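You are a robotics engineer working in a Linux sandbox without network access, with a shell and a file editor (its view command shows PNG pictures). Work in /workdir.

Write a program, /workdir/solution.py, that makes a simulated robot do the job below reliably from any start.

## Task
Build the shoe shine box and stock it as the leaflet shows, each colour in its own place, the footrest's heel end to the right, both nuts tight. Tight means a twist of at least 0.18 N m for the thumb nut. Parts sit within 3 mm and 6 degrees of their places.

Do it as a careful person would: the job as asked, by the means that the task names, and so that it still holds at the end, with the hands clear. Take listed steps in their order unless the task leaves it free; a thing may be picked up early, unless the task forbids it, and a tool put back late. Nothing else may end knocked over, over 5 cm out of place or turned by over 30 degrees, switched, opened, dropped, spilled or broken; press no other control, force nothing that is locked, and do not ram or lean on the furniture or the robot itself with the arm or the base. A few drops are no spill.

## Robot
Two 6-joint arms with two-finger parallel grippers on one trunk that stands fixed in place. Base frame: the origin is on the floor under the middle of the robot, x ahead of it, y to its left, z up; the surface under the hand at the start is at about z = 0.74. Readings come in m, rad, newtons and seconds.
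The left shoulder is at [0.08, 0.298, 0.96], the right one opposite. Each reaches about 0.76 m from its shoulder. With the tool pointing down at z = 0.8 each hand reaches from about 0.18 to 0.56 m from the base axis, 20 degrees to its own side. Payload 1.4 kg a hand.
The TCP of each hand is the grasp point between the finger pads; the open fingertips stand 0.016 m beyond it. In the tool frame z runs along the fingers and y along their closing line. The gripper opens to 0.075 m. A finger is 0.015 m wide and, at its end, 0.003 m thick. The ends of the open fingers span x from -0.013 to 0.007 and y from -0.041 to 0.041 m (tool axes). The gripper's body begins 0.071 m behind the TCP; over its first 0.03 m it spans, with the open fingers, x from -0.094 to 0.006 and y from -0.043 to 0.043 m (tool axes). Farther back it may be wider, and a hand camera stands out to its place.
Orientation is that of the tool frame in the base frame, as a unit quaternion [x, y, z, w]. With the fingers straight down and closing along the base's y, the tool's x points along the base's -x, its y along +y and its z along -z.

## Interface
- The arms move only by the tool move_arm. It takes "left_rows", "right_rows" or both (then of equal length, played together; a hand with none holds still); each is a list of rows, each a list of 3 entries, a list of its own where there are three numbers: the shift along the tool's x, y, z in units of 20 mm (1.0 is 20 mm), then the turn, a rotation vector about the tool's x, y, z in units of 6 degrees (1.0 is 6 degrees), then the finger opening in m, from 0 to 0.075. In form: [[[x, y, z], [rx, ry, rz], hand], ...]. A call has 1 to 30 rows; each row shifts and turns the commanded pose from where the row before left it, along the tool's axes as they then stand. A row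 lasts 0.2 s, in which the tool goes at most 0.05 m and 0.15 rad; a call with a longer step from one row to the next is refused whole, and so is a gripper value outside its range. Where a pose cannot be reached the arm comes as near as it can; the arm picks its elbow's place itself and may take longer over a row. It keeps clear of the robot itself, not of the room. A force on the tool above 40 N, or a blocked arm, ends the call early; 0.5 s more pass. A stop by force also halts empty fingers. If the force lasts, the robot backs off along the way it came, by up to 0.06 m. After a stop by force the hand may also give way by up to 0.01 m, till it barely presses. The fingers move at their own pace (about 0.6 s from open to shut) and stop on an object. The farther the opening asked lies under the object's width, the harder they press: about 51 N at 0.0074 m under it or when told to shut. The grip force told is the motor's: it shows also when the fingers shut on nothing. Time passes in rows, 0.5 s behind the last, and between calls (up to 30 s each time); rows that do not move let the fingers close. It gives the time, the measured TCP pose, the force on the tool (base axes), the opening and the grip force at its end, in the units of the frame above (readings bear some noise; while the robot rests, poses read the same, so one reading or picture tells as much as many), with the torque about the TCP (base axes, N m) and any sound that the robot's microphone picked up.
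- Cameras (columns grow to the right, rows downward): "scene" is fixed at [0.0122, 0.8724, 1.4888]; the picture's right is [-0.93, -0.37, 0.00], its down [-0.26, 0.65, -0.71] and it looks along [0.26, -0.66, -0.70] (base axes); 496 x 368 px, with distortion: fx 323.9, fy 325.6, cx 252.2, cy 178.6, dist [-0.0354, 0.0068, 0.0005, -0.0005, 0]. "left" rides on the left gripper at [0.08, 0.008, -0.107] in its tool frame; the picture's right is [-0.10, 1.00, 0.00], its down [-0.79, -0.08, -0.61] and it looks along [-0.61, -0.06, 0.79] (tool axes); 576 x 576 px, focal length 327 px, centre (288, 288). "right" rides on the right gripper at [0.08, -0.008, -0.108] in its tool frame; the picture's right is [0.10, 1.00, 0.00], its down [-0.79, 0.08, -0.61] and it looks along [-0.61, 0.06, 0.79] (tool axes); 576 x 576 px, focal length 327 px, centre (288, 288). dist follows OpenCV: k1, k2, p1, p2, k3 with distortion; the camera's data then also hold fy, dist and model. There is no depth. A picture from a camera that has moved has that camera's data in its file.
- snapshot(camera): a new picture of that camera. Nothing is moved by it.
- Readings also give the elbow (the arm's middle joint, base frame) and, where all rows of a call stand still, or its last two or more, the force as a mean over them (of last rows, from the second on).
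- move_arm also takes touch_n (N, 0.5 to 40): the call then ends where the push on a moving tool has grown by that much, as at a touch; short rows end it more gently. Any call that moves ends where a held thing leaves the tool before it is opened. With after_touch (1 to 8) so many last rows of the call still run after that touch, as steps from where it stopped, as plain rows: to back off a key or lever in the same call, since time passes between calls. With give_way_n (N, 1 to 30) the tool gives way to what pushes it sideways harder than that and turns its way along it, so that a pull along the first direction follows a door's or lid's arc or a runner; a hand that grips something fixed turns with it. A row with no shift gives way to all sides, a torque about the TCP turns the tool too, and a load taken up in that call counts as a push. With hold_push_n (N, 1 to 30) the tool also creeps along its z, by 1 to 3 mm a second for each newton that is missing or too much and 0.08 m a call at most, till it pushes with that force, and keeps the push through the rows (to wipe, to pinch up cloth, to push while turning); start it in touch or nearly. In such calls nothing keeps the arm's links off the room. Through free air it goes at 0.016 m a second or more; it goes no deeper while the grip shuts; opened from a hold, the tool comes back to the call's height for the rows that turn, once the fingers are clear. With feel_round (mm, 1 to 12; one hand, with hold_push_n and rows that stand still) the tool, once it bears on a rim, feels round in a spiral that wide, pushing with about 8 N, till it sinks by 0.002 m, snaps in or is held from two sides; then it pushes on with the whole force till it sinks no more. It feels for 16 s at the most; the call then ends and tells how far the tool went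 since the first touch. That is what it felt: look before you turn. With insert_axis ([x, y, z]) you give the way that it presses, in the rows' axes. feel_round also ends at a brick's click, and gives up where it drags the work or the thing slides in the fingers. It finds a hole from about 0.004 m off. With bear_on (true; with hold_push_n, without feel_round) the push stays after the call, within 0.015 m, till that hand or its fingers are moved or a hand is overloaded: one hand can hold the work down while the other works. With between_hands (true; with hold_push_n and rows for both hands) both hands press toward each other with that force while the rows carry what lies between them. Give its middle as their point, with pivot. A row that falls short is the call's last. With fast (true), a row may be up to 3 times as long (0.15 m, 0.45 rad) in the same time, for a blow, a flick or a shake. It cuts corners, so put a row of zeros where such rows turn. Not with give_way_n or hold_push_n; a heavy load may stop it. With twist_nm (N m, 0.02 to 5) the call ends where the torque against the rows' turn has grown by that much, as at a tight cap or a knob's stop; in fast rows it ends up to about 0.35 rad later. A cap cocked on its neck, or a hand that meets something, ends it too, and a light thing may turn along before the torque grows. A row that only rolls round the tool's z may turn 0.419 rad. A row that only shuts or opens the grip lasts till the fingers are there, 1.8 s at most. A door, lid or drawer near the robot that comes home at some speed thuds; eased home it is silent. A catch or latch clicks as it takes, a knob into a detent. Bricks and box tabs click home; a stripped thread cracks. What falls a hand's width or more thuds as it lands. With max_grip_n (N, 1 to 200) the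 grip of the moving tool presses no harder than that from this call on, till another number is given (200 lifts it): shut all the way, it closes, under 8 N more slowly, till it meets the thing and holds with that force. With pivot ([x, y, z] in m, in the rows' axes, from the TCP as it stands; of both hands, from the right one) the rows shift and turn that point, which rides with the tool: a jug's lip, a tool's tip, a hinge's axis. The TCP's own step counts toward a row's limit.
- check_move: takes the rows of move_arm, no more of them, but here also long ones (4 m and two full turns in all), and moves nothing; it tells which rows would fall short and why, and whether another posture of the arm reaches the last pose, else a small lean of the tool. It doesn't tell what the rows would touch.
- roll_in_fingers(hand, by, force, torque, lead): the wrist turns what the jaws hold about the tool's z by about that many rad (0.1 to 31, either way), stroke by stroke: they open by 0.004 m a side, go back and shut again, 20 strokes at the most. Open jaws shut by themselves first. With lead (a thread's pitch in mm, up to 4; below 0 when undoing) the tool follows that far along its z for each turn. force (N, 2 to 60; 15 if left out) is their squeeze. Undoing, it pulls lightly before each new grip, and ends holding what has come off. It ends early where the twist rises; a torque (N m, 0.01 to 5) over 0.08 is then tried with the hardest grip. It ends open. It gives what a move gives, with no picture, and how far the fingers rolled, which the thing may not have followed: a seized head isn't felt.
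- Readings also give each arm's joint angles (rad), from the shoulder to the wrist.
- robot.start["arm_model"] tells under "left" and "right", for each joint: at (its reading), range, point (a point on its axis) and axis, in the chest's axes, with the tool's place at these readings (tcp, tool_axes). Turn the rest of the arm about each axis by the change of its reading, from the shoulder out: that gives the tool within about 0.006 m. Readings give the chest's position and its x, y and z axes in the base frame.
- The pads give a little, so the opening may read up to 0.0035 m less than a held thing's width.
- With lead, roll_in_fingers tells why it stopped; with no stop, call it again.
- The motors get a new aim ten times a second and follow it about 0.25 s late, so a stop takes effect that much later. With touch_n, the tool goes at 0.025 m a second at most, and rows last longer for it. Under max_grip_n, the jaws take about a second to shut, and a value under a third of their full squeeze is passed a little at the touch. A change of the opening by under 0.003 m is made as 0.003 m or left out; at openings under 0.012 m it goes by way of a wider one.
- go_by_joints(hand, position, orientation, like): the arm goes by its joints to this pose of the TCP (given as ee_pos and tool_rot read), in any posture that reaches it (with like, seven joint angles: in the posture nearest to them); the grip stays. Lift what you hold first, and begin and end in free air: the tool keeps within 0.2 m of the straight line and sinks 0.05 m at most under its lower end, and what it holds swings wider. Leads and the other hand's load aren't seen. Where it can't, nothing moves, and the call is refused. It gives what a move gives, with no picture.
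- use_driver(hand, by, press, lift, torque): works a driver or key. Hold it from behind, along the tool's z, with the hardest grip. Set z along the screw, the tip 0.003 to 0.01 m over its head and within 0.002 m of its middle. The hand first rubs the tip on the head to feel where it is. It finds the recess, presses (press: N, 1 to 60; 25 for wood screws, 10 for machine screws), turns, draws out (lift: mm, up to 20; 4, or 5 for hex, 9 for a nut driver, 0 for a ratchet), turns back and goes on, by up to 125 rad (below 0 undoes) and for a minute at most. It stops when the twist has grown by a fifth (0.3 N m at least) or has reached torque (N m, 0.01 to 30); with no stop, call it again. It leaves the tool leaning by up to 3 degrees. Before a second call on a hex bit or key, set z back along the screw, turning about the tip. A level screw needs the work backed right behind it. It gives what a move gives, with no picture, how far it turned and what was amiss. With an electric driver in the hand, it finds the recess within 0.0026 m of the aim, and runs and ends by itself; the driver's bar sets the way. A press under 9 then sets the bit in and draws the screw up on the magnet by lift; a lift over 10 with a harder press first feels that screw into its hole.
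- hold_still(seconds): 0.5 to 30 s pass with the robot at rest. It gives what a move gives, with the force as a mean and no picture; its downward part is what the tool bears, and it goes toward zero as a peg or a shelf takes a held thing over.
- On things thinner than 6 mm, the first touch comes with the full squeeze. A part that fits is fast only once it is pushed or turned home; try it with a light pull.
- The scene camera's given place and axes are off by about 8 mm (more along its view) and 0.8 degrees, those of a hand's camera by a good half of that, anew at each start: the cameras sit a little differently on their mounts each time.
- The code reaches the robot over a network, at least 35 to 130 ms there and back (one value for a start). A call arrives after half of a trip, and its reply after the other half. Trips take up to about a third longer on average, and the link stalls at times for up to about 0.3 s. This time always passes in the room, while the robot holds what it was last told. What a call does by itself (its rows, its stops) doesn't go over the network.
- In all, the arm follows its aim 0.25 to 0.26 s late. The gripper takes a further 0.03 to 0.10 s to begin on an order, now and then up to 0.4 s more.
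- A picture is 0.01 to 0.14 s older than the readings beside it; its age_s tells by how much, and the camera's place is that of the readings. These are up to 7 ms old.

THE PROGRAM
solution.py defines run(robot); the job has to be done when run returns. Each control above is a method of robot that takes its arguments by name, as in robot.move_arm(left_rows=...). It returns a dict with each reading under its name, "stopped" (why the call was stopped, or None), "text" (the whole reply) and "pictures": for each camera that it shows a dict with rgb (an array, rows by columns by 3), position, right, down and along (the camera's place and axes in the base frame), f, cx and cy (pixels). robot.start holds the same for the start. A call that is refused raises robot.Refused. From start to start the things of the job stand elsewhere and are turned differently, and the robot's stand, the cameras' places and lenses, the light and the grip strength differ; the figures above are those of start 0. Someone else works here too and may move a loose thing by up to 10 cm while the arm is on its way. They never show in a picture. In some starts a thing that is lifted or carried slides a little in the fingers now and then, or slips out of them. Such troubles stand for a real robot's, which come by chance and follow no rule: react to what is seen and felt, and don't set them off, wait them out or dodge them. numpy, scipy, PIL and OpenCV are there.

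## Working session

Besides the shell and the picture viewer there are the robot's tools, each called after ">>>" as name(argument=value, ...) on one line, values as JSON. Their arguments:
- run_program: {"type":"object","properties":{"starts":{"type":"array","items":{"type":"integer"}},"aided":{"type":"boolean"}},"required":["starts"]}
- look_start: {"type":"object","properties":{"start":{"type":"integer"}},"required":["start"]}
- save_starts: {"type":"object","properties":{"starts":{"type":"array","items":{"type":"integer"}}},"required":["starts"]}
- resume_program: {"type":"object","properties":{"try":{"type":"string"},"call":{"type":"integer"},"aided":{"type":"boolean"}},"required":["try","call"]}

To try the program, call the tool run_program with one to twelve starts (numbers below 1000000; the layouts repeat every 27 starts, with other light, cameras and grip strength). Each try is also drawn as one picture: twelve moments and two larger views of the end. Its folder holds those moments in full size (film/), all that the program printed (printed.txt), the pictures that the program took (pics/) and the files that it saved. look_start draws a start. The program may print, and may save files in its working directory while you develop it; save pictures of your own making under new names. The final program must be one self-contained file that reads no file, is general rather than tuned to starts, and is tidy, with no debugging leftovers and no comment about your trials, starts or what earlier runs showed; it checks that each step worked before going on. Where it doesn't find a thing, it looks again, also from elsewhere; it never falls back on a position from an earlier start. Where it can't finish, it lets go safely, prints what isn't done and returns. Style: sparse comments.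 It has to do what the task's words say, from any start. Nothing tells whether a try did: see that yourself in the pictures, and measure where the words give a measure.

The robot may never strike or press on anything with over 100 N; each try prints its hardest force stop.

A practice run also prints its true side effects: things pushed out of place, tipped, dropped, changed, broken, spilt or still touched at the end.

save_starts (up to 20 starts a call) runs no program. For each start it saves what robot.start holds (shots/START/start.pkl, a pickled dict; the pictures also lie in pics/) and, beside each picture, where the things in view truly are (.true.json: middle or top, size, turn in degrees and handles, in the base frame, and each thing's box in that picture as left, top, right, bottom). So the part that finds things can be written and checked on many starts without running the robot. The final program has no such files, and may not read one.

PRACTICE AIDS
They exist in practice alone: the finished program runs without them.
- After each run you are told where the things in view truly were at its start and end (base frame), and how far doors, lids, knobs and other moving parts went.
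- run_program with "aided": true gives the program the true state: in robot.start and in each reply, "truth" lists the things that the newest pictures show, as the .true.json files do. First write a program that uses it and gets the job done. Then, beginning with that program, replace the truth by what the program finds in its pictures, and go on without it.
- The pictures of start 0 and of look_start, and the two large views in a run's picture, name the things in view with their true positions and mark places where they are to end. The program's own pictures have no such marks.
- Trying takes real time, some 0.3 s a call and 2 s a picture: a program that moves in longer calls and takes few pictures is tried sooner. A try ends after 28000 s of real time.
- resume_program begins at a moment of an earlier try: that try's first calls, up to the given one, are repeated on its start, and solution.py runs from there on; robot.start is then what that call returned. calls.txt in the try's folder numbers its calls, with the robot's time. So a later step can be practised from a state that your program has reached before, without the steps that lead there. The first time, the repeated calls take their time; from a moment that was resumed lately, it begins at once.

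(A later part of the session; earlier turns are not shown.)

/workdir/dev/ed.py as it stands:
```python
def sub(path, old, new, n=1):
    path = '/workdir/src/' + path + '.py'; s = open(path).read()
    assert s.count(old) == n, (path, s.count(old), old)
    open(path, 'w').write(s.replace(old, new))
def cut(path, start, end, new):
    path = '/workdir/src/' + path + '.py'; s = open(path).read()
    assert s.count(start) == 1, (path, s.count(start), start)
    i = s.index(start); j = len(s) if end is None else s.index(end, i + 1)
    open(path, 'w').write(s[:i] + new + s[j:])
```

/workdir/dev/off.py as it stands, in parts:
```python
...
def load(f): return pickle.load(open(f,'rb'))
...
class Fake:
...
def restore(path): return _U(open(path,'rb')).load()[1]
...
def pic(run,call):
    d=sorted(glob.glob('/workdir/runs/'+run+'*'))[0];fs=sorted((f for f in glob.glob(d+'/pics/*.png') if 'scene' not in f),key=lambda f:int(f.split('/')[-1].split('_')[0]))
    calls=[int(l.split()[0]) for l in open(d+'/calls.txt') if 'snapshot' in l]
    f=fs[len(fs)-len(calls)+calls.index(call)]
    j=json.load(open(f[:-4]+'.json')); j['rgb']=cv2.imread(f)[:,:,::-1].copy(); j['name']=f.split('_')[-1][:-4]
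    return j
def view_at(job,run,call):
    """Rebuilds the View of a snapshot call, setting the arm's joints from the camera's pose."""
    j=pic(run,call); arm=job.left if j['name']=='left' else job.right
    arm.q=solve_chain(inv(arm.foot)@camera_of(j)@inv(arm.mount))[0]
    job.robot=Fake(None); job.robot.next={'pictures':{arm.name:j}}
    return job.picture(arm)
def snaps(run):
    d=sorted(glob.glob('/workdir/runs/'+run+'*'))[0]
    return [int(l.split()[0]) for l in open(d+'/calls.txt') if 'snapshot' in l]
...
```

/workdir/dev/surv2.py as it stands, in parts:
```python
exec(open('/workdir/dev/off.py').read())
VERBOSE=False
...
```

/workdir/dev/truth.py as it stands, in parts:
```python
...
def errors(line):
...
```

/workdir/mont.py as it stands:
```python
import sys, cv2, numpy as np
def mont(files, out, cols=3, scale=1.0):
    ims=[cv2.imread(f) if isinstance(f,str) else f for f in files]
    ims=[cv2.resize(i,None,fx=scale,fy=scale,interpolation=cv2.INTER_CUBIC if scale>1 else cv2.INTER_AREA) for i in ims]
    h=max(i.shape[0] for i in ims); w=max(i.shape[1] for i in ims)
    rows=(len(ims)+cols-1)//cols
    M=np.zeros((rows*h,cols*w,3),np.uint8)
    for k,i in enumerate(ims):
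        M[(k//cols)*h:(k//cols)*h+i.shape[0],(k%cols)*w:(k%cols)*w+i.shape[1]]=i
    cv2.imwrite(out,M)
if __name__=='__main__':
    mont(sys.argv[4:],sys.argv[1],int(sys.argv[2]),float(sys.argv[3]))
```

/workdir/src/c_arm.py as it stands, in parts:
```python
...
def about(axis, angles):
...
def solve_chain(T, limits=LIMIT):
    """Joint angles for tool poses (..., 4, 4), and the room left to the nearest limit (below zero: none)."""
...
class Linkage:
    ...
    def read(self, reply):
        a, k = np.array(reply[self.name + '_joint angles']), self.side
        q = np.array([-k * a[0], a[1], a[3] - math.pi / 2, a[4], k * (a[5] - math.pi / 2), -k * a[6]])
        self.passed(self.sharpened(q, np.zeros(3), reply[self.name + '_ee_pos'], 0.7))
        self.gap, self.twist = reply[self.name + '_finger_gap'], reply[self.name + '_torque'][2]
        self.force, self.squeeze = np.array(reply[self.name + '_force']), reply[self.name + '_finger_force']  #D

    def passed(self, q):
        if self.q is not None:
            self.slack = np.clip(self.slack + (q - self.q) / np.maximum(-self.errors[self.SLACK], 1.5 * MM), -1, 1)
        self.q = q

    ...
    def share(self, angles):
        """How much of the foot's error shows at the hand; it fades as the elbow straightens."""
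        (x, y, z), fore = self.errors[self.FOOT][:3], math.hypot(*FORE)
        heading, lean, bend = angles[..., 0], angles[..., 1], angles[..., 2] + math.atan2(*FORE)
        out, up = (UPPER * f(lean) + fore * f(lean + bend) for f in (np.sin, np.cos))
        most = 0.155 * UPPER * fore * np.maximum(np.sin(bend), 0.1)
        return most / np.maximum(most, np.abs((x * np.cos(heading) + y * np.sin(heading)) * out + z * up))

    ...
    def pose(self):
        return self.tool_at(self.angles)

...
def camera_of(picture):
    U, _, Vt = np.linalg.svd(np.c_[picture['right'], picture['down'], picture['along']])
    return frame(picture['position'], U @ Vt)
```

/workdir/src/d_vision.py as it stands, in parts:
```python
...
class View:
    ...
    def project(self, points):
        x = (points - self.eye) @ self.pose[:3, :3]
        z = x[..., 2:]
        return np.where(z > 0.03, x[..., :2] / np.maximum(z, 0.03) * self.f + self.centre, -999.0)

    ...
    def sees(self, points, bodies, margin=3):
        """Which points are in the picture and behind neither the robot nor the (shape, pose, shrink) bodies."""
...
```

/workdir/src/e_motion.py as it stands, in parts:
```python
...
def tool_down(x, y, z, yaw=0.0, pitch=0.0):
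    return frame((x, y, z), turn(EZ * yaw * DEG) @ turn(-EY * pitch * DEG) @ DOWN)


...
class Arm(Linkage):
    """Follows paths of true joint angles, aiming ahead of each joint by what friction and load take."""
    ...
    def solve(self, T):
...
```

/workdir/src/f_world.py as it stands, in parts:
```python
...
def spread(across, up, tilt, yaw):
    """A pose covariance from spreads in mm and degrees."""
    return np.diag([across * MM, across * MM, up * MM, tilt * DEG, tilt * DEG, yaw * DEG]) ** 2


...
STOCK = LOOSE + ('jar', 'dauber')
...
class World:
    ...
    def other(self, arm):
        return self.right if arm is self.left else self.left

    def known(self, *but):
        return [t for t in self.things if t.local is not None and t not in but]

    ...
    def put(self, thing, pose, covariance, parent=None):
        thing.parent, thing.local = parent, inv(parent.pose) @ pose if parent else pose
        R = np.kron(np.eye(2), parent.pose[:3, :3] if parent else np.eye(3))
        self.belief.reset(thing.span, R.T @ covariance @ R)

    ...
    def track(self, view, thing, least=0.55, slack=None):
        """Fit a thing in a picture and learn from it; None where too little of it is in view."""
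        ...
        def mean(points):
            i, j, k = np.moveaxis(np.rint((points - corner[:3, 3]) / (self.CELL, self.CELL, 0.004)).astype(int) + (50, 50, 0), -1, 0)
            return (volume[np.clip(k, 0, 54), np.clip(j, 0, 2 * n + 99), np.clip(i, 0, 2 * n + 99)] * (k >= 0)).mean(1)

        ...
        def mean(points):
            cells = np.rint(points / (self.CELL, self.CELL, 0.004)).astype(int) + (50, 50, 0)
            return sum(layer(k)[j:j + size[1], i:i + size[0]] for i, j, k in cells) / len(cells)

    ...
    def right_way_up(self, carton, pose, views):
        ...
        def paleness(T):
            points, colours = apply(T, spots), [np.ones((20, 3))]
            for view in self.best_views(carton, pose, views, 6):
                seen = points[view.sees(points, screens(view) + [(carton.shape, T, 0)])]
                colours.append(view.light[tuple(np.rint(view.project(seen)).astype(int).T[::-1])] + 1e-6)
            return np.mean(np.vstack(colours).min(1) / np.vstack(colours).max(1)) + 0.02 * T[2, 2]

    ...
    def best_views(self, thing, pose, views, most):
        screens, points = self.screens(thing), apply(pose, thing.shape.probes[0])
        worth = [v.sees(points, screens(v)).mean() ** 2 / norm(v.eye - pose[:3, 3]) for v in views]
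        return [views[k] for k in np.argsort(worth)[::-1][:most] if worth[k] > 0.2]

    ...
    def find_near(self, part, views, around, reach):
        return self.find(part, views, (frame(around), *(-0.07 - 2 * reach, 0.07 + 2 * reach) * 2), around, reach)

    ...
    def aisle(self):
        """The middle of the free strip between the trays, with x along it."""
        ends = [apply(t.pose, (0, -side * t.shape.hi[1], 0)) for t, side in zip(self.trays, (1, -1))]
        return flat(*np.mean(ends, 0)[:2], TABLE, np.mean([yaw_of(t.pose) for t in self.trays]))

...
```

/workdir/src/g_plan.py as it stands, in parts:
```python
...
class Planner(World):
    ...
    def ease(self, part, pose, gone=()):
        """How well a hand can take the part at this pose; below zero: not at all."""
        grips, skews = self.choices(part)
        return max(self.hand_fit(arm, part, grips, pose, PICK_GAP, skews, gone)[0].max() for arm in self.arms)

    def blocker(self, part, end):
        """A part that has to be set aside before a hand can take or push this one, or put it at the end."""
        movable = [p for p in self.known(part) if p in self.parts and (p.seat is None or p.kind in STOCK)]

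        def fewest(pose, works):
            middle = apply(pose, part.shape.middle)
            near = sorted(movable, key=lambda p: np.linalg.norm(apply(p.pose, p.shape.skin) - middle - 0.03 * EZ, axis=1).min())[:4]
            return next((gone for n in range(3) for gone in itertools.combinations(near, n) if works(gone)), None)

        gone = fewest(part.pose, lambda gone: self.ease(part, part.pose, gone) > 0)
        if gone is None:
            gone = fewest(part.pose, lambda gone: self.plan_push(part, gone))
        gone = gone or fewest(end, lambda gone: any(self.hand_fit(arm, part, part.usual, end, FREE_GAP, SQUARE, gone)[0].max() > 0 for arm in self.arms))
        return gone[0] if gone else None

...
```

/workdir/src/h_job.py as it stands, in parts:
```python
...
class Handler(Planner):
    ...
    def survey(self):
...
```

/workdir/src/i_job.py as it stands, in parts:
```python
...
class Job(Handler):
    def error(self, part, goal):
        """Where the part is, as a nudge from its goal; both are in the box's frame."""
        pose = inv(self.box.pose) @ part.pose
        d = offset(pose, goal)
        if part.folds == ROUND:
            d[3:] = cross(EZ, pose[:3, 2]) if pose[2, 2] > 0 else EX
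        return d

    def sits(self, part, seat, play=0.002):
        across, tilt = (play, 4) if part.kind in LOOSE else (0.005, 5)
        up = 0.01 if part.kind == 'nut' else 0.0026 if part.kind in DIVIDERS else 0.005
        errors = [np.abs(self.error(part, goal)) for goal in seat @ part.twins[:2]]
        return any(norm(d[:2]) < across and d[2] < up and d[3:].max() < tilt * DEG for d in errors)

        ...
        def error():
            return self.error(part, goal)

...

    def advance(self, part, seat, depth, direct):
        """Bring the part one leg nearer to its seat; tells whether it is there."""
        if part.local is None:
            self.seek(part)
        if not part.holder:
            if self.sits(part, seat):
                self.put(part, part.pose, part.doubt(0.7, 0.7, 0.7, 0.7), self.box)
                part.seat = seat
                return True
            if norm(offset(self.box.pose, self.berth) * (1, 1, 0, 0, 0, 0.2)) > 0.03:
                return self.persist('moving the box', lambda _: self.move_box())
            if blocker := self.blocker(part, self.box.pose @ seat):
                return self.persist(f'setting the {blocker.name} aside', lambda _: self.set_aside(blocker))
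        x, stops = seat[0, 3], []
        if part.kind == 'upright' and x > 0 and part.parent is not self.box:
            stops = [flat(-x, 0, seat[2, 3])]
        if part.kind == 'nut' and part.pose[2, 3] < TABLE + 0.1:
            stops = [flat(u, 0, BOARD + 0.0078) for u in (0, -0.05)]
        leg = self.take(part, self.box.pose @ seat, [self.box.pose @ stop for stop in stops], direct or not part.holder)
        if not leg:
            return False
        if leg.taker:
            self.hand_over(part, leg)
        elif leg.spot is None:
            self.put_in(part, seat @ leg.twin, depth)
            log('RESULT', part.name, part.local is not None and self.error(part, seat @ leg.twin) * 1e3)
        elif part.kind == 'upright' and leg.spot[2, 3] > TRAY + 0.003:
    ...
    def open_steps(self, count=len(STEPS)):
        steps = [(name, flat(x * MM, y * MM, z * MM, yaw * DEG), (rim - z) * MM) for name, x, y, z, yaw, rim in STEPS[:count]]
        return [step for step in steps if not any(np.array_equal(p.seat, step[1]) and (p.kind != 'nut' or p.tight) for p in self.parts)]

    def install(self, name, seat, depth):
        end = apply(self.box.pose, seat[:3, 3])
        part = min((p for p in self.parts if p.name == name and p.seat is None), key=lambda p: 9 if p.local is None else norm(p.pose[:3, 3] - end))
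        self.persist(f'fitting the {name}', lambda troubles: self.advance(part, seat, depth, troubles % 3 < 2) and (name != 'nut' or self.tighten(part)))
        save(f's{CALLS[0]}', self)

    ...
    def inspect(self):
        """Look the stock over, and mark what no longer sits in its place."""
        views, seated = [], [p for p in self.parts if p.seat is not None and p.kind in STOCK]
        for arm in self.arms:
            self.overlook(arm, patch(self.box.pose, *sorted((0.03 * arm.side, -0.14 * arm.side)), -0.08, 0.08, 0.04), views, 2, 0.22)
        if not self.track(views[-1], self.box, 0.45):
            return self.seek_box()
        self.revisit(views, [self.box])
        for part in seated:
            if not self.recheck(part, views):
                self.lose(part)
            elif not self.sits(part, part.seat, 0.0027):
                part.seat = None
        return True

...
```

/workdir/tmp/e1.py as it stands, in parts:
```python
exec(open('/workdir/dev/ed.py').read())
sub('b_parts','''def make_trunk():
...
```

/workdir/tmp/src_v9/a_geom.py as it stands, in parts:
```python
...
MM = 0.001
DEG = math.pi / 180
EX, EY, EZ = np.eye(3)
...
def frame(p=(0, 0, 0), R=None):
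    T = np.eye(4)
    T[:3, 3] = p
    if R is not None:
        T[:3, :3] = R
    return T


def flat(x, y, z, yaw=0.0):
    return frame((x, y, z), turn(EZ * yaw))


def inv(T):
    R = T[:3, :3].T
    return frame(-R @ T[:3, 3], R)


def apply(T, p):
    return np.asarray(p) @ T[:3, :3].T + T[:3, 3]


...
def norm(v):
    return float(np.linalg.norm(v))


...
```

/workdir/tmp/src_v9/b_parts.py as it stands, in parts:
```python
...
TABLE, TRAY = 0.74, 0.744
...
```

```bash
cd /workdir; sed -n 1,54p src/f_world.py | cut -c1-175; sed -n 1,18p src/g_plan.py; sed -n '/    def swings/,/    def drawer/p;/    def roomy_spots/,/    def handover/p' src/g_plan.py
```

```text
# ---------------------------------------------------------------- what stands where

def spread(across, up, tilt, yaw):
    """A pose covariance from spreads in mm and degrees."""
    return np.diag([across * MM, across * MM, up * MM, tilt * DEG, tilt * DEG, yaw * DEG]) ** 2


MAP = 400, 250
DIVIDERS, LOOSE = ('long divider', 'short divider'), ('brush', 'carton', 'flask')
STOCK = LOOSE + ('jar', 'dauber')
ROUND, TILTS = 24, (-28, -14, -7, 0, 7, 14, 21, 28, 35, 42, 49, 56, 62, 67)
COLOURS = {('brush', 'black'): 'black', ('brush', 'brown'): 'chestnut', ('brush', 'natural'): 'beech',
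           ('carton', 'blue'): 'blue', ('carton', 'green'): 'green',
           ('jar', 'black'): 'black', ('jar', 'brown'): 'mocha', ('jar', 'oxblood'): 'oxblood', ('jar', 'neutral'): 'cream',
           ('dauber', 'black'): 'black', ('dauber', 'natural'): 'beech'}


def along(yaw, width, places, heights, y=0):
    """Grasps (x, y, z, yaw, width, cost) along a line of a part, the best first; in mm and degrees."""
    return [(x, y, z, yaw, width, 0.1 * (i + j) + 0.002 * width) for i, x in enumerate(places) for j, z in enumerate(heights)]


def both_ways(holds):
    return holds + [(-x, -y, z, yaw + 180, width, cost) for x, y, z, yaw, width, cost in holds]


# For each kind: its shape, its turns of symmetry, the squeeze that it bears and its grasps.
KINDS = {'box': (make_box, 1, 200, both_ways(along(0, 66, (0, 50, -50, 100, -100), (29,), -62.5)
                                             + along(0, 9, (0, 75, -75, 100, -100), (29,), 92.5)
                                             + along(90, 9, (58,), (29,), 135.5) + along(90, 9, (58,), (29,), -135.5))),
         'footrest': (make_footrest, 1, 200, both_ways(along(0, 50, (0, -30, 30, -60, 60), (3, 7)))),
         'flask': (make_flask, 2, 30, along(0, 48, (0, -12, -27), (42, 48, 54))),
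         'brush': (make_brush, 2, 200, along(0, 48, (0, -12, -25), (40.5, 42.5))),
         'carton': (make_carton, 2, 10, along(0, 48, (0, -12, -27), (42, 48, 54, 58))),
         'jar': (make_jar, ROUND, 200, along(0, 40, (0,), (32, 37, 41))),
         'upright': (make_upright, 2, 200, along(90, 16, (0,), (80, 92, 102)) + along(0, 50, (0,), (80, 92, 102))),
         'nut': (make_nut, ROUND, 200, along(0, 25, (0,), (9.5, 11))),
         'long divider': (lambda: make_divider(134.5, (-44.5, 44.5), True), 2, 200, along(0, 5, (0, -20, -70), (14, 20))),
         'short divider': (lambda: make_divider(61.5, (0,), False), 2, 200, along(0, 5, (15, -28, -34), (15, 22))),
         'dauber': (make_dauber, ROUND, 200, along(0, 24, (0,), (62, 65)))}

# Where a part that has fallen over can be pinched from any side: x, z, the axis across, the width, and the fingertips' depth.
PINCHES = {'footrest': [(x, 6, 1, 50, 5) for x in (-100, -40, 40, 100)] + [(x, 6, 2, 12, 9) for x in (-142, 40, 142)],
           'flask': [(x, z, 1, 48, 7) for x in (-22, 22) for z in (15, 45)] + [(x, 31.7, 2, 63.5, -6) for x in (-27, 27)],
           'brush': [(x, 37, 1, 48, 7) for x in (-22, 0, 22)] + [(x, 24, 2, 48, -6) for x in (-22, 22)],
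           'carton': [(x, z, 1, 48, 7) for x in (-22, 22) for z in (15, 45)] + [(x, 32, 2, 64, -6) for x in (-22, 22)],
           'jar': [(0, z, 1, 40, 7) for z in (9, 23, 37)],
           'upright': [(0, z, k, width, 6) for z in (42, 70, 98) for k, width in ((0, 16), (1, 50))],
           'nut': [(0, 6, 1, 25, 5)],
           'long divider': [(x, 14.6, k, width, depth) for x in (-90, -20, 20, 90) for k, width, depth in ((1, 5, 7), (2, 30, 1.2))],
           'short divider': [(x, 14.6, k, width, depth) for x in (-45, -22, 22, 45) for k, width, depth in ((1, 5, 7), (2, 30, 1.2))],
           'dauber': [(0, 62, 1, 24, 7)] + [(0, z, 1, 12, 4) for z in (15, 35)]}


# ---------------------------------------------------------------- planning

PICK_GAP, FREE_GAP, BRINK = 0.012, 0.006, -0.232
Leg = namedtuple('Leg', 'merit arm grasp width skew twin spot taker', defaults=(None, None, (0, 0), np.eye(4), None, None))

# By how many degrees of lean and yaw the jaws may miss being square; shutting them squares the part.
SQUARE, SLIGHT, WIDE = ((0, 0),), ((0, 0), (-5, 0), (5, 0), (0, -5), (0, 5)), tuple(itertools.product((0, -12, 12), (0, -18, 18)))


class Trouble(Exception):
    """A step failed, and may be tried again."""


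class Lost(Exception):
    """The job cannot go on."""

    def swings(self, part):
        """Ways to swing a block by a square push near the end of a side: its poses, the spots pushed and the way they face."""
        centre, half = apply(part.pose, part.shape.middle), (part.shape.hi - part.shape.lo) / 2
        sides = (part.pose[:3, :3] * half).T[np.argsort(np.abs(part.pose[2, :3]))[:2]] * (1, 1, 0)
        for (a, b), i, j in itertools.product((sides, sides[::-1]), (1, -1), (1, -1)):
            face, lever = i * a, j * (b - 0.01 * unit(b))
            pivot = frame(centre - lever * (a @ a + b @ b) / (lever @ lever))
            step = np.sign(cross(face, lever)[2]) * 0.01 / norm(centre + lever - pivot[:3, 3])
            moves = np.array([pivot @ flat(0, 0, 0, k * step) @ inv(pivot) for k in range(-1, 14)])
            for n in (4, 5, 7, 9, 11, 13, 15):
                yield moves[:n] @ part.pose, carried(moves[:n], (centre + face + lever)[None])[:, 0], moves[:n, :3, :3] @ unit(face)

    def pusher(self, arm, part, bodies, poses, spots, faces):
        """Poses of the shut tool that keep its tip on the spots or hooked over the edge above them, and their merit."""
        balls, heights = hand_balls(0), apply(part.pose, part.shape.skin)[:, 2]
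        tips, rest, floor, top = balls[balls[:, 2] > -0.002], balls[:, 2] < -0.008, heights.min(), heights.max()
        heading = math.atan2(*(spots[0] - arm.foot[:3, 3])[1::-1]) / DEG
        ups = (0.018, 0.026, 0.034, 0.042) + (top - floor - 0.0065, top - floor - 0.01) * (part.kind == 'carton')
        options = np.array(list(itertools.product(ups, range(-40, 41, 10), (0, 20, 35, 45, 55, 62, 68, 75), (0, -45, 45, -80, 80))))
        tools = np.array([[tool_down(0, 0, 0, heading + yaw, tilt) @ flat(0, 0, 0, roll * DEG)] * len(spots) for _, yaw, tilt, roll in options])
        tools[..., 2, 3] += floor + options[:, :1] - (tools[..., 2, :3] @ tips[:, :3].T - tips[:, 3]).min(2)
        hooked, points = floor + options[:, 0] > top - 0.011, carried(tools[:, 0], tips[:, :3])
        proud = np.where(points[..., 2:] - 0.8 * tips[:, 3:] < top, points @ -faces.T + tips[:, 3:], -1)
        touching = np.take_along_axis(points, proud.argmax(1)[..., None], 1)
        tools[..., :2, 3] += (spots + tips[proud.argmax(1), 3:] * faces - touching)[..., :2]
        tools[hooked, 0] = (tools[hooked, 0] + 3 * tools[hooked, 1]) / 4
        room = np.minimum(arm.solve(tools)[1].min(1), arm.solve(raised(tools[:, 0], 0.03))[1] + 0.03)
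        tipping = np.where(hooked, 1.8 - 80 * (top - floor - options[:, 0]), options[:, 0] / ((spots[1] - apply(part.pose, part.shape.middle)) @ faces[1]))
        free = np.where((room > 0.04) & (tipping < 1.6) & (~hooked | ((tools[:, 0, :3, 2] @ faces.T).min(1) > 0.2)), 0.004, -1)
        for k in range(0, len(spots), 2):
            if (ok := free > 0).any():
                points = carried(tools[ok, k], balls[:, :3])
                free[ok] = np.min([free[ok], least_gap(points, balls[:, 3], bodies, 0.008) - 0.004,
                                   least_gap(points[:, rest], balls[rest, 3], [(part.shape, poses[k])], 0.004) + 0.0005], 0)
        merit = np.where(free > 0, 1 + np.minimum(room, 0.25) + 60 * free - 0.5 * tipping - 0.001 * np.abs(options[:, 3]), -1)
        return merit.max(), tools[merit.argmax()]

    def stretch(self, pose):
        """How much too far out a wrist has to go to take a block lengthwise."""
        return max(min(norm((apply(pose, k * EX) - arm.foot[:3, 3])[:2]) for arm in self.arms for k in (0.17, -0.17)) - 0.53, 0)

    def farness(self, part, pose):
        return min(norm((apply(pose, part.shape.middle) - arm.foot[:3, 3])[:2]) for arm in self.arms)

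    def plan_push(self, part, gone=()):
        """The arm, tool poses and part poses of a push that makes an awkward block easier to take; None if there is none."""
        def worth(pose):
            return max(self.ease(part, pose, gone), 0) - 15 * self.stretch(pose)

        if part.holder or part.kind not in LOOSE or (now := worth(part.pose)) > 0.55:
            return None
        gaps, bodies, far, options = self.floor_plan(part, *gone), self.solids(part, *gone), self.farness(part, part.pose), []
        for poses, spots, faces in self.swings(part):
            if self.farness(part, poses[-1]) > max(far, 0.745) or gaps(carried(poses[2:], part.shape.skin[:60])).min() <= 0.006:
                continue
            if (gain := worth(poses[-1]) - now) > 0.2:
                for arm in self.arms:
                    merit, tools = self.pusher(arm, part, bodies, poses, spots, faces)
                    options += [(2 * gain + merit - 0.01 * len(poses), arm, tools, poses[1:])] if merit > 0 else []
        if far > 0.725 and not options:
            options = [draw for arm in self.arms if (draw := self.drawer(arm, part, bodies, gaps))]
        return max(options, key=lambda option: option[0])[1:] if options else None

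    def drawer(self, arm, part, bodies, gaps):
    def roomy_spots(self, part):
        spots = self.free_spots(part)
        out = np.min([np.linalg.norm(spots[:, :2, 3] - arm.foot[:2, 3], axis=1) for arm in self.arms], 0)
        cost = 0.5 * np.abs(out - 0.35) + 0.1 * np.linalg.norm(spots[:, :2, 3] - part.pose[:2, 3], axis=1) + self.rng.uniform(0, 0.02, len(spots))
        return spots[np.argsort(cost - np.minimum(self.floor_plan(part)(spots[:, :3, 3]), 0.11))[:20]]

    def lying_spots(self, part):
        """Roomy spots with the part on one of its sides."""
        rests = [frame(R=turn(axis * k * math.pi / 2)) @ frame(-part.shape.middle) for axis in (EX, EY) for k in (1, -1)]
        return [spot @ raised(rest, -apply(rest, part.shape.skin)[:, 2].min()) for spot in self.roomy_spots(part)[:10] for rest in rests]

    def plan(self, part, end, stops, direct=True):
        """The next leg of the part's way: to the end, to a spot where it is taken anew, or into the other hand."""
        holder, (grips, skews) = part.holder, self.choices(part)
        if holder:
            picks = {arm: (np.array([1.0 if arm is holder else -1.0]), [0], [0]) for arm in self.arms}
        else:
            picks = {arm: self.hand_fit(arm, part, grips, part.pose, PICK_GAP, skews) for arm in self.arms}
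        ends = {arm: self.hand_fit(arm, part, part.usual, end, FREE_GAP)[0] - part.usual.costs for arm in self.arms}
        able = [arm for arm in self.arms if picks[arm][0].max() > 0]

        def first_leg(pose, spot):
            legs = [Leg(-9, None)]
            for arm in able:
                (pick, skew, here), (place, _, there) = picks[arm], self.hand_fit(arm, part, grips, pose, FREE_GAP)
                merit = np.where(np.minimum(pick, place) > 0, pick + place - grips.costs, -9)
                k = merit.argmax()
                twin = part.twins[here[k]]
                legs.append(Leg(merit[k], arm, twin @ grips.grasps[k], grips.widths[k], skews[skew[k]], part.twins[there[k]] @ inv(twin), spot))
            return max(legs, key=lambda leg: leg.merit)

        def second_leg(spot):
            fits = [(self.hand_fit(arm, part, part.usual, spot, PICK_GAP)[0], ends[arm]) for arm in self.arms]
            return max(np.where((pick > 0) & (place + part.usual.costs > 0), pick + place, -9).max() for pick, place in fits)

        def reached(arm, poses, grasps):
            return (arm.solve(poses[:, None, None] @ part.twins[::part.folds // 6 or 1, None] @ grasps)[1] > 0.1).any(1)

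        leg = first_leg(end, None) if direct else Leg(-9, None)
        best = leg.merit + 0.5, leg
        if leg.merit > (0 if holder else 1.1):
            return leg
        spots = self.free_spots(part)
        first = second = np.full(len(spots), 9.0)
        for arm in able:
            ok = picks[arm][0] > 0
            first = np.minimum(first, np.where(reached(arm, spots, grips.grasps[ok]), grips.costs[ok], 9).min(1))
        for arm in self.arms:
            ok = ends[arm] + part.usual.costs > 0
            second = np.minimum(second, np.where(reached(arm, spots, part.usual.grasps[ok]), part.usual.costs[ok], 9).min(1, initial=9))
        crowd = np.maximum(0.06 - self.floor_plan(part)(spots[:, :3, 3]), 0)
        detour = sum(np.linalg.norm(spots[:, :2, 3] - T[:2, 3], axis=1) for T in (part.pose, end))
        order = np.argsort(0.5 * first + second + 6 * crowd + detour + self.rng.uniform(0, 0.25, len(spots)))
        lying = self.lying_spots(part) if holder and self.daring else []
        for k, spot in enumerate([*stops, *spots[order[:24]], *lying]):
            leg = first_leg(spot, spot)
            if leg.merit > -9:
                merit = min(leg.merit + 1.5, second_leg(spot)) + 0.3 * (leg.merit - 1.5) + 0.6 * (k < len(stops))
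                best = max(best, (max(merit, -8), leg), key=lambda option: option[0])
        if best[0] <= -8:
            legs = [self.handover(arm, part, grips, picks[arm], skews, ends[self.other(arm)]) for arm in able]
            best = max([best] + [(leg.merit, leg) for leg in legs], key=lambda option: option[0])
        return best[1]

    def handover(self, giver, part, grips, picks, skews, ends):
```

```bash
cd /workdir; export OMP_NUM_THREADS=1 OPENBLAS_NUM_THREADS=1; cat > tmp/s11.py <<'EOF'
exec(open('/workdir/dev/off.py').read())
VERBOSE=False; run='037_start148'; calls=snaps(run)
class Rep(Job):
    def overlook(s,arm,points,views,count,near=.33):
        for _ in range(count):
            j=pic(run,calls[0]); arm.passed(solve_chain(inv(arm.foot)@camera_of(j)@inv(arm.mount))[0])
            o=s.other(arm); o.q=o.solve(tool_down(0.25, 0.44 * o.side, 1.02, 20 * o.side, 8))[0]
            views.append(view_at(s,run,calls.pop(0)))
Arm.anchor=lambda s:None
job=Rep(Fake(load('/workdir/shots/148/start.pkl'))); job.survey(); print(len(snaps(run))-len(calls),[np.round(a.errors[[0,1,2,3,4,5,24,29]]*1e3) for a in job.arms])
job.__class__=Job
job.put(job.box,flat(.389,-.012,TABLE,-92*DEG),spread(2,0,0,1)); job.berth=job.box.pose
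steps=job.open_steps()
for name,seat,_ in steps[:7]:
    p=[p for p in job.parts if p.name==name and p.seat is None][0]; job.put(p,job.box.pose@seat,spread(1.2,.5,.5,1.5),job.box); p.seat=seat
carton=p; brush=[p for p in job.parts if p.name=='black brush'][0]
o=job.right; o.q=o.solve(tool_down(0.25, 0.44 * o.side, 1.02, 20 * o.side, 8))[0]
views=[]
for c in [c for c in calls if 296<=c<=345]:
    j=pic(run,c); arm=job.left; arm.passed(solve_chain(inv(arm.foot)@camera_of(j)@inv(arm.mount))[0]); arm.gap=.075 if c>300 else .06
    v=view_at(job,run,c); views.append(v); r=[job.track(v,t) for t in (job.box,carton,brush)]
    print(c,round(float(arm.share(arm.angles)),2),r,np.round(job.error(carton,carton.seat)*1e3,1),np.round(job.error(brush,brush.seat)*1e3,1))
job.robot=None; pickle.dump((job,views),open('/workdir/tmp/j148.pk','wb'))
seat=carton.seat; carton.seat=None
for k in (2,6,10,14):
    job.find_near(carton,views[k:k+4],apply(carton.pose,carton.shape.middle),.05)
    print(np.round(min((job.error(carton,g) for g in seat@carton.twins),key=norm)*1e3,1),job.sits(carton,seat),job.ease(carton,carton.pose),job.ease(brush,brush.pose),getattr(job.blocker(carton,job.box.pose@seat),'name',None))
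job.daring=True; print(job.ease(carton,carton.pose),job.ease(brush,brush.pose))
for c in (273,277,279,281,288,293):
    j=pic(run,c); arm.q=solve_chain(inv(arm.foot)@camera_of(j)@inv(arm.mount))[0]; print(c,arm.share(arm.angles))
EOF
python3 tmp/s11.py
```

```text
16 [array([-1., -1., -5., 96., 25., 41., 20., -9.]), array([ -1.,   7.,  -6., -17., -11.,  21.,  -6.,   6.])]
296 1.0 [True, True, True] [-1.5 -2.8 -0.2  6.2 -4.1  1.8] [ 0.5  0.3  0.1 -2.1  4.1  1.7]
299 1.0 [True, True, True] [-1.5 -2.9 -0.3  4.1 -4.2  1.8] [ 0.4  0.2  0.1 -1.1  5.1  1.2]
309 1.0 [True, True, True] [-1.  -3.  -0.7  5.7 -3.8  0.2] [ 0.7 -0.2 -0.2 -4.4  3.4  1.4]
311 1.0 [True, True, True] [-1.  -3.1 -0.9  4.3 -2.7 -1.5] [ 0.4  0.1  0.4 -1.9  2.6  2.3]
313 1.0 [True, True, True] [-1.  -3.  -0.6  4.1 -1.6 -1.9] [ 0.5  0.   0.2 -1.8  3.1  2.1]
315 1.0 [True, True, True] [-1.  -3.1 -0.5  3.6 -1.9 -3. ] [ 0.4  0.   0.1 -1.3  3.9  1.8]
319 1.0 [True, True, True] [-0.9 -3.2 -0.5  2.8 -2.3 -3.3] [ 0.4 -0.   0.1 -0.2  4.6  1.9]
321 1.0 [True, True, True] [-0.9 -3.2 -0.6  2.8 -1.8 -3.6] [0.4 0.1 0.2 1.9 4.1 2.1]
323 1.0 [True, True, True] [-0.9 -3.3 -0.5  2.5 -2.3 -4.7] [0.3 0.  0.2 1.5 3.7 1.8]
325 1.0 [True, True, True] [-0.9 -3.3 -0.4  2.8 -2.7 -5.2] [0.4 0.  0.3 0.9 2.5 2.1]
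329 1.0 [True, True, True] [-0.8 -3.4 -0.4  2.2 -3.  -5.4] [ 0.4 -0.1  0.2 -0.2  2.8  1.7]
331 1.0 [True, True, True] [-0.8 -3.4 -0.4  2.2 -2.7 -5.5] [ 0.3 -0.   0.3  1.   2.7  1.8]
333 1.0 [True, True, True] [-0.8 -3.4 -0.4  2.  -3.  -6.2] [ 0.3 -0.   0.3  0.7  2.4  1.7]
335 1.0 [True, True, True] [-0.8 -3.4 -0.3  2.3 -3.1 -6.5] [ 0.4 -0.   0.3  0.8  2.1  1.8]
339 1.0 [True, True, True] [-0.7 -3.5 -0.3  1.7 -3.3 -6.6] [ 0.4 -0.1  0.3 -0.   2.4  1.6]
341 1.0 [True, True, True] [-0.7 -3.5 -0.4  1.7 -3.  -6.8] [ 0.3 -0.1  0.3  0.9  2.3  1.6]
343 1.0 [True, True, True] [-0.7 -3.5 -0.4  1.6 -3.3 -7.2] [ 0.3 -0.1  0.3  0.8  2.   1.5]
345 1.0 [True, True, True] [-0.7 -3.5 -0.3  1.9 -3.5 -7.5] [ 0.4 -0.1  0.3  1.1  1.3  1.7]
[  -0.6   -3.6   63.5   21.  3137.9    1.5] False -0.9149999999999999 -0.9149999999999999 black brush
[  -0.7   -3.6   63.3 3134.7  -19.6    5.7] False -0.9149999999999999 -0.9149999999999999 black brush
[  -0.7   -3.7   63.4 3136.2  -20.9    3.8] False -0.9149999999999999 -0.9149999999999999 black brush
[  -0.7   -3.6   63.4 3134.9  -20.7    5.5] False -0.9149999999999999 -0.9149999999999999 black brush
0.8340936432652056 -0.2724003081665927
273 0.5469099888013141
277 0.30186141009902384
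279 1.0
281 1.0
288 1.0
293 1.0
```

```bash
cd /workdir; export OMP_NUM_THREADS=1 OPENBLAS_NUM_THREADS=1; grep -n "^PAD\|PAD =" src/*.py; cat > tmp/s12.py <<'EOF'
exec(open('/workdir/dev/off.py').read())
VERBOSE=False
def stats(self,carton,pose,views):
    spots, screens = MM * np.array(list(itertools.product(range(-24, 25, 3), (-24.6, 24.6), range(35, 54, 2)))), self.screens(carton)
    out=[]
    for T in (pose, pose @ frame(2 * carton.shape.middle, about(0, math.pi))):
        points, colours = apply(T, spots), [np.ones((0, 3))]
        for view in self.best_views(carton, pose, views, 6):
            seen = points[view.sees(points, screens(view) + [(carton.shape, T, 0)])]
            colours.append(view.light[tuple(np.rint(view.project(seen)).astype(int).T[::-1])] + 1e-6)
        c=np.vstack(colours); out.append(c.min(1)/c.max(1))
    b=np.quantile(np.concatenate(out+[[0]]),.25)
    return f'up {pose[2,2]:.1f} b {b:.2f} '+' | '.join(f'n {len(p)} {p.mean()-b:.3f}' if len(p) else 'none' for p in out)
job,views=load('/workdir/tmp/j148.pk'); carton=[p for p in job.parts if p.name=='blue carton'][0]
for k in (2,6,10,14): print(148,stats(job,carton,carton.pose,views[k:k+4]))
n=0
for f in sorted(glob.glob('/workdir/runs/0[23]*/seek*.pk'))[::-1]:
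    if f.split('/')[-2]=='035_start118' or n>22: continue
    try: job,views,part=restore(f)
    except Exception: continue
    if part.kind!='carton': continue
    if job.find_near(part,views,part.last if part.last is not None else job.aisle[:3,3],.09): n+=1; print(f[14:],part.name,stats(job,part,part.pose,views),flush=True)
EOF
timeout 500 python3 tmp/s12.py
```

```text
src/b_parts.py:179:FINGER_FRONT, PAD = 5.8, 8 * MM
148 up 1.0 b 0.33 n 479 0.249 | none
148 up 1.0 b 0.34 n 366 0.272 | n 7 -0.119
148 up 1.0 b 0.26 n 390 0.326 | n 15 -0.047
148 up 1.0 b 0.25 n 390 0.335 | n 15 -0.041
035_start139/seek498.pk green carton up 1.0 b 0.31 n 481 0.229 | n 509 0.044
035_start139/seek477.pk green carton up 1.0 b 0.33 n 680 0.222 | n 680 0.097
035_start139/seek459.pk green carton up 1.0 b 0.33 n 680 0.226 | n 680 0.098
035_start116/seek307.pk blue carton up 0.9 b 0.09 n 1020 0.369 | n 980 0.197
035_start116/seek293.pk blue carton up 0.9 b 0.09 n 680 0.297 | n 680 0.137
035_start116/seek275.pk blue carton up 1.0 b 0.24 n 680 0.323 | n 680 0.212
035_start108/seek264.pk blue carton up 1.0 b 0.20 n 680 0.352 | n 680 0.011
034_start4/seek131.pk green carton up 1.0 b 0.37 n 680 0.219 | n 680 0.119
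034_start14/seek92.pk green carton up 1.0 b 0.34 n 680 0.178 | n 627 0.057
031_start89/seek490.pk blue carton up -0.0 b 0.12 n 680 0.354 | n 680 0.061
031_start89/seek473.pk blue carton up -0.0 b 0.12 n 680 0.357 | n 680 0.062
031_start89/seek457.pk blue carton up -0.0 b 0.15 n 680 0.277 | n 680 0.088
030_start98/seek347.pk blue carton up 1.0 b 0.11 n 680 0.430 | n 680 0.038
030_start81/seek360.pk blue carton up 1.0 b 0.20 n 680 0.464 | n 672 0.287
028_start78/seek400.pk green carton up 1.0 b 0.30 n 520 0.226 | n 520 0.100
028_start78/seek384.pk green carton up 1.0 b 0.41 n 510 0.116 | n 510 -0.003
028_start71/seek289.pk green carton up 1.0 b 0.24 n 680 0.239 | n 669 0.039
028_start67/seek437.pk blue carton up 1.0 b 0.18 n 680 0.473 | n 680 0.185
028_start65/seek293.pk blue carton up 1.0 b 0.23 n 680 0.504 | n 680 0.234
028_start65/seek262.pk blue carton up 1.0 b 0.24 n 680 0.490 | n 661 0.194
028_start54/seek402.pk blue carton up 1.0 b 0.24 n 680 0.396 | n 680 0.001
028_start54/seek392.pk blue carton up 1.0 b 0.23 n 680 0.394 | n 680 0.001
028_start54/seek382.pk blue carton up 1.0 b 0.23 n 680 0.398 | n 680 0.001
```

```bash
cd /workdir; export OMP_NUM_THREADS=1 OPENBLAS_NUM_THREADS=1; python3 - <<'EOF'
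exec(open('/workdir/dev/ed.py').read())
sub('f_world','''            points, colours = apply(T, spots), [np.ones((20, 3))]
''','''            points, found = apply(T, spots), [np.full(20, 0.35)]
''')
sub('f_world','''                colours.append(view.light[tuple(np.rint(view.project(seen)).astype(int).T[::-1])] + 1e-6)
            return np.mean(np.vstack(colours).min(1) / np.vstack(colours).max(1)) + 0.02 * T[2, 2]
''','''                colours = view.light[tuple(np.rint(view.project(seen)).astype(int).T[::-1])] + 1e-6
                found.append(colours.min(1) / colours.max(1))
            return np.concatenate(found).mean() + 0.02 * T[2, 2]
''')
sub('g_plan','''        movable = [p for p in self.known(part) if p in self.parts and (p.seat is None or p.kind in STOCK)]

        def fewest(pose, works):
            middle = apply(pose, part.shape.middle)
            near = sorted(movable, key=lambda p: np.linalg.norm(apply(p.pose, p.shape.skin) - middle - 0.03 * EZ, axis=1).min())[:4]
            return next((gone for n in range(3) for gone in itertools.combinations(near, n) if works(gone)), None)
''','''        others = [p for p in self.known(part) if p in self.parts and (p.seat is None or p.kind in STOCK)]
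        movable = cache(lambda p: p.seat is None or self.ease(p, p.pose) > 0)

        def fewest(pose, works):
            middle = apply(pose, part.shape.middle)
            near = sorted(others, key=lambda p: np.linalg.norm(apply(p.pose, p.shape.skin) - middle - 0.03 * EZ, axis=1).min())[:4]
            return next((gone for n in range(3) for gone in itertools.combinations(near, n) if all(map(movable, gone)) and works(gone)), None)
''')
sub('i_job','def sits(self, part, seat, play=0.002):','def sits(self, part, seat, strict):')
sub('i_job','across, tilt = (play, 4) if','across, tilt = (0.002 if strict else 0.0027, 4) if')
sub('i_job','elif not self.sits(part, part.seat, 0.0027):','elif not self.sits(part, part.seat, strict=False):')
sub('i_job','def advance(self, part, seat, depth, direct):','def advance(self, part, seat, depth, troubles):')
sub('i_job','if self.sits(part, seat):','if self.sits(part, seat, strict=troubles < 3):')
sub('i_job','for stop in stops], direct or not part.holder)','for stop in stops], troubles % 3 < 2 or not part.holder)')
sub('i_job','self.advance(part, seat, depth, troubles % 3 < 2)','self.advance(part, seat, depth, troubles)')
EOF
sed -i 's/job.sits(carton,seat)/job.sits(carton,seat,True)/' tmp/s11.py; python3 tmp/s11.py | tail -11 | head -5; cat dev/mock.py | grep -n "restore"; cat par.sh
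```

```text
[ -0.4  -3.5  -0.5   0.9  -3.6 -13.4] False 1.1177248015225414 -0.9149999999999999 None
[ -0.5  -4.   -0.7  -6.9  -3.6 -12.5] False 1.1228395633886525 -0.9149999999999999 None
[ -0.5  -4.   -0.6  -5.4  -2.4 -13.4] False 1.1280541403325164 -0.9149999999999999 None
[ -0.5  -4.   -0.6  -6.6  -3.5 -13.2] False 1.1271473489429509 -0.9149999999999999 None
1.0739933828360262 -0.2724003081665927
46:        job=fresh(restore(glob.glob(f'/workdir/runs/{run}*/box.pk')[0])); print(run); t=time.time()
#!/bin/bash
# par.sh script args... : splits the args over two processes
export OMP_NUM_THREADS=1 OPENBLAS_NUM_THREADS=1; s=$1; shift; n=$(( ($#+1)/2 ))
(timeout 560 python3 $s "${@:1:$n}" > /workdir/tmp/o1 2>&1 & timeout 560 python3 $s "${@:$((n+1))}" > /workdir/tmp/o2 2>&1; wait); cat /workdir/tmp/o1 /workdir/tmp/o2
```

```bash
cd /workdir && ls && ls dev runs | tail -80 && cat mk.sh par.sh && wc -l src/*.py
```

```text
__pycache__
crop.py
dev
lg.sh
mk.sh
mont.py
par.sh
pics
plot.py
runs
shots
solution.py
src
start0
tmp
vp.py
vw.py
027_start17
027_start19
027_start20
027_start21
027_start22
027_start24
027_start6
027_start8
028_start54
028_start59
028_start60
028_start62
028_start65
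028_start67
028_start71
028_start73
028_start74
028_start75
028_start76
028_start78
029_start1
029_start13
029_start20
029_start6
030_start101
030_start102
030_start104
030_start105
030_start81
030_start86
030_start88
030_start90
030_start92
030_start93
030_start95
030_start98
031_start100
031_start103
031_start106
031_start107
031_start82
031_start83
031_start84
031_start87
031_start89
031_start94
031_start97
031_start99
032_start4
033_start14
033_start31
033_start4
034_start14
034_start31
034_start4
035_start108
035_start112
035_start113
035_start116
035_start118
035_start119
035_start121
035_start122
035_start123
035_start126
035_start128
035_start139
036_start116
037_start140
037_start141
037_start142
037_start143
037_start144
037_start145
037_start146
037_start147
037_start148
037_start149
037_start150
037_start151
#!/bin/sh
cd /workdir; cat src/[a-z]_*.py dev/head.py "$@" > solution.py; python3 -m py_compile solution.py && wc -l solution.py
#!/bin/bash
# par.sh script args... : splits the args over two processes
export OMP_NUM_THREADS=1 OPENBLAS_NUM_THREADS=1; s=$1; shift; n=$(( ($#+1)/2 ))
(timeout 560 python3 $s "${@:1:$n}" > /workdir/tmp/o1 2>&1 & timeout 560 python3 $s "${@:$((n+1))}" > /workdir/tmp/o2 2>&1; wait); cat /workdir/tmp/o1 /workdir/tmp/o2
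   266 src/a_geom.py
   240 src/b_parts.py
   174 src/c_arm.py
   363 src/d_vision.py
   142 src/e_motion.py
   474 src/f_world.py
   466 src/g_plan.py
   338 src/h_job.py
   354 src/i_job.py
    11 src/z_run.py
  2828 total
```

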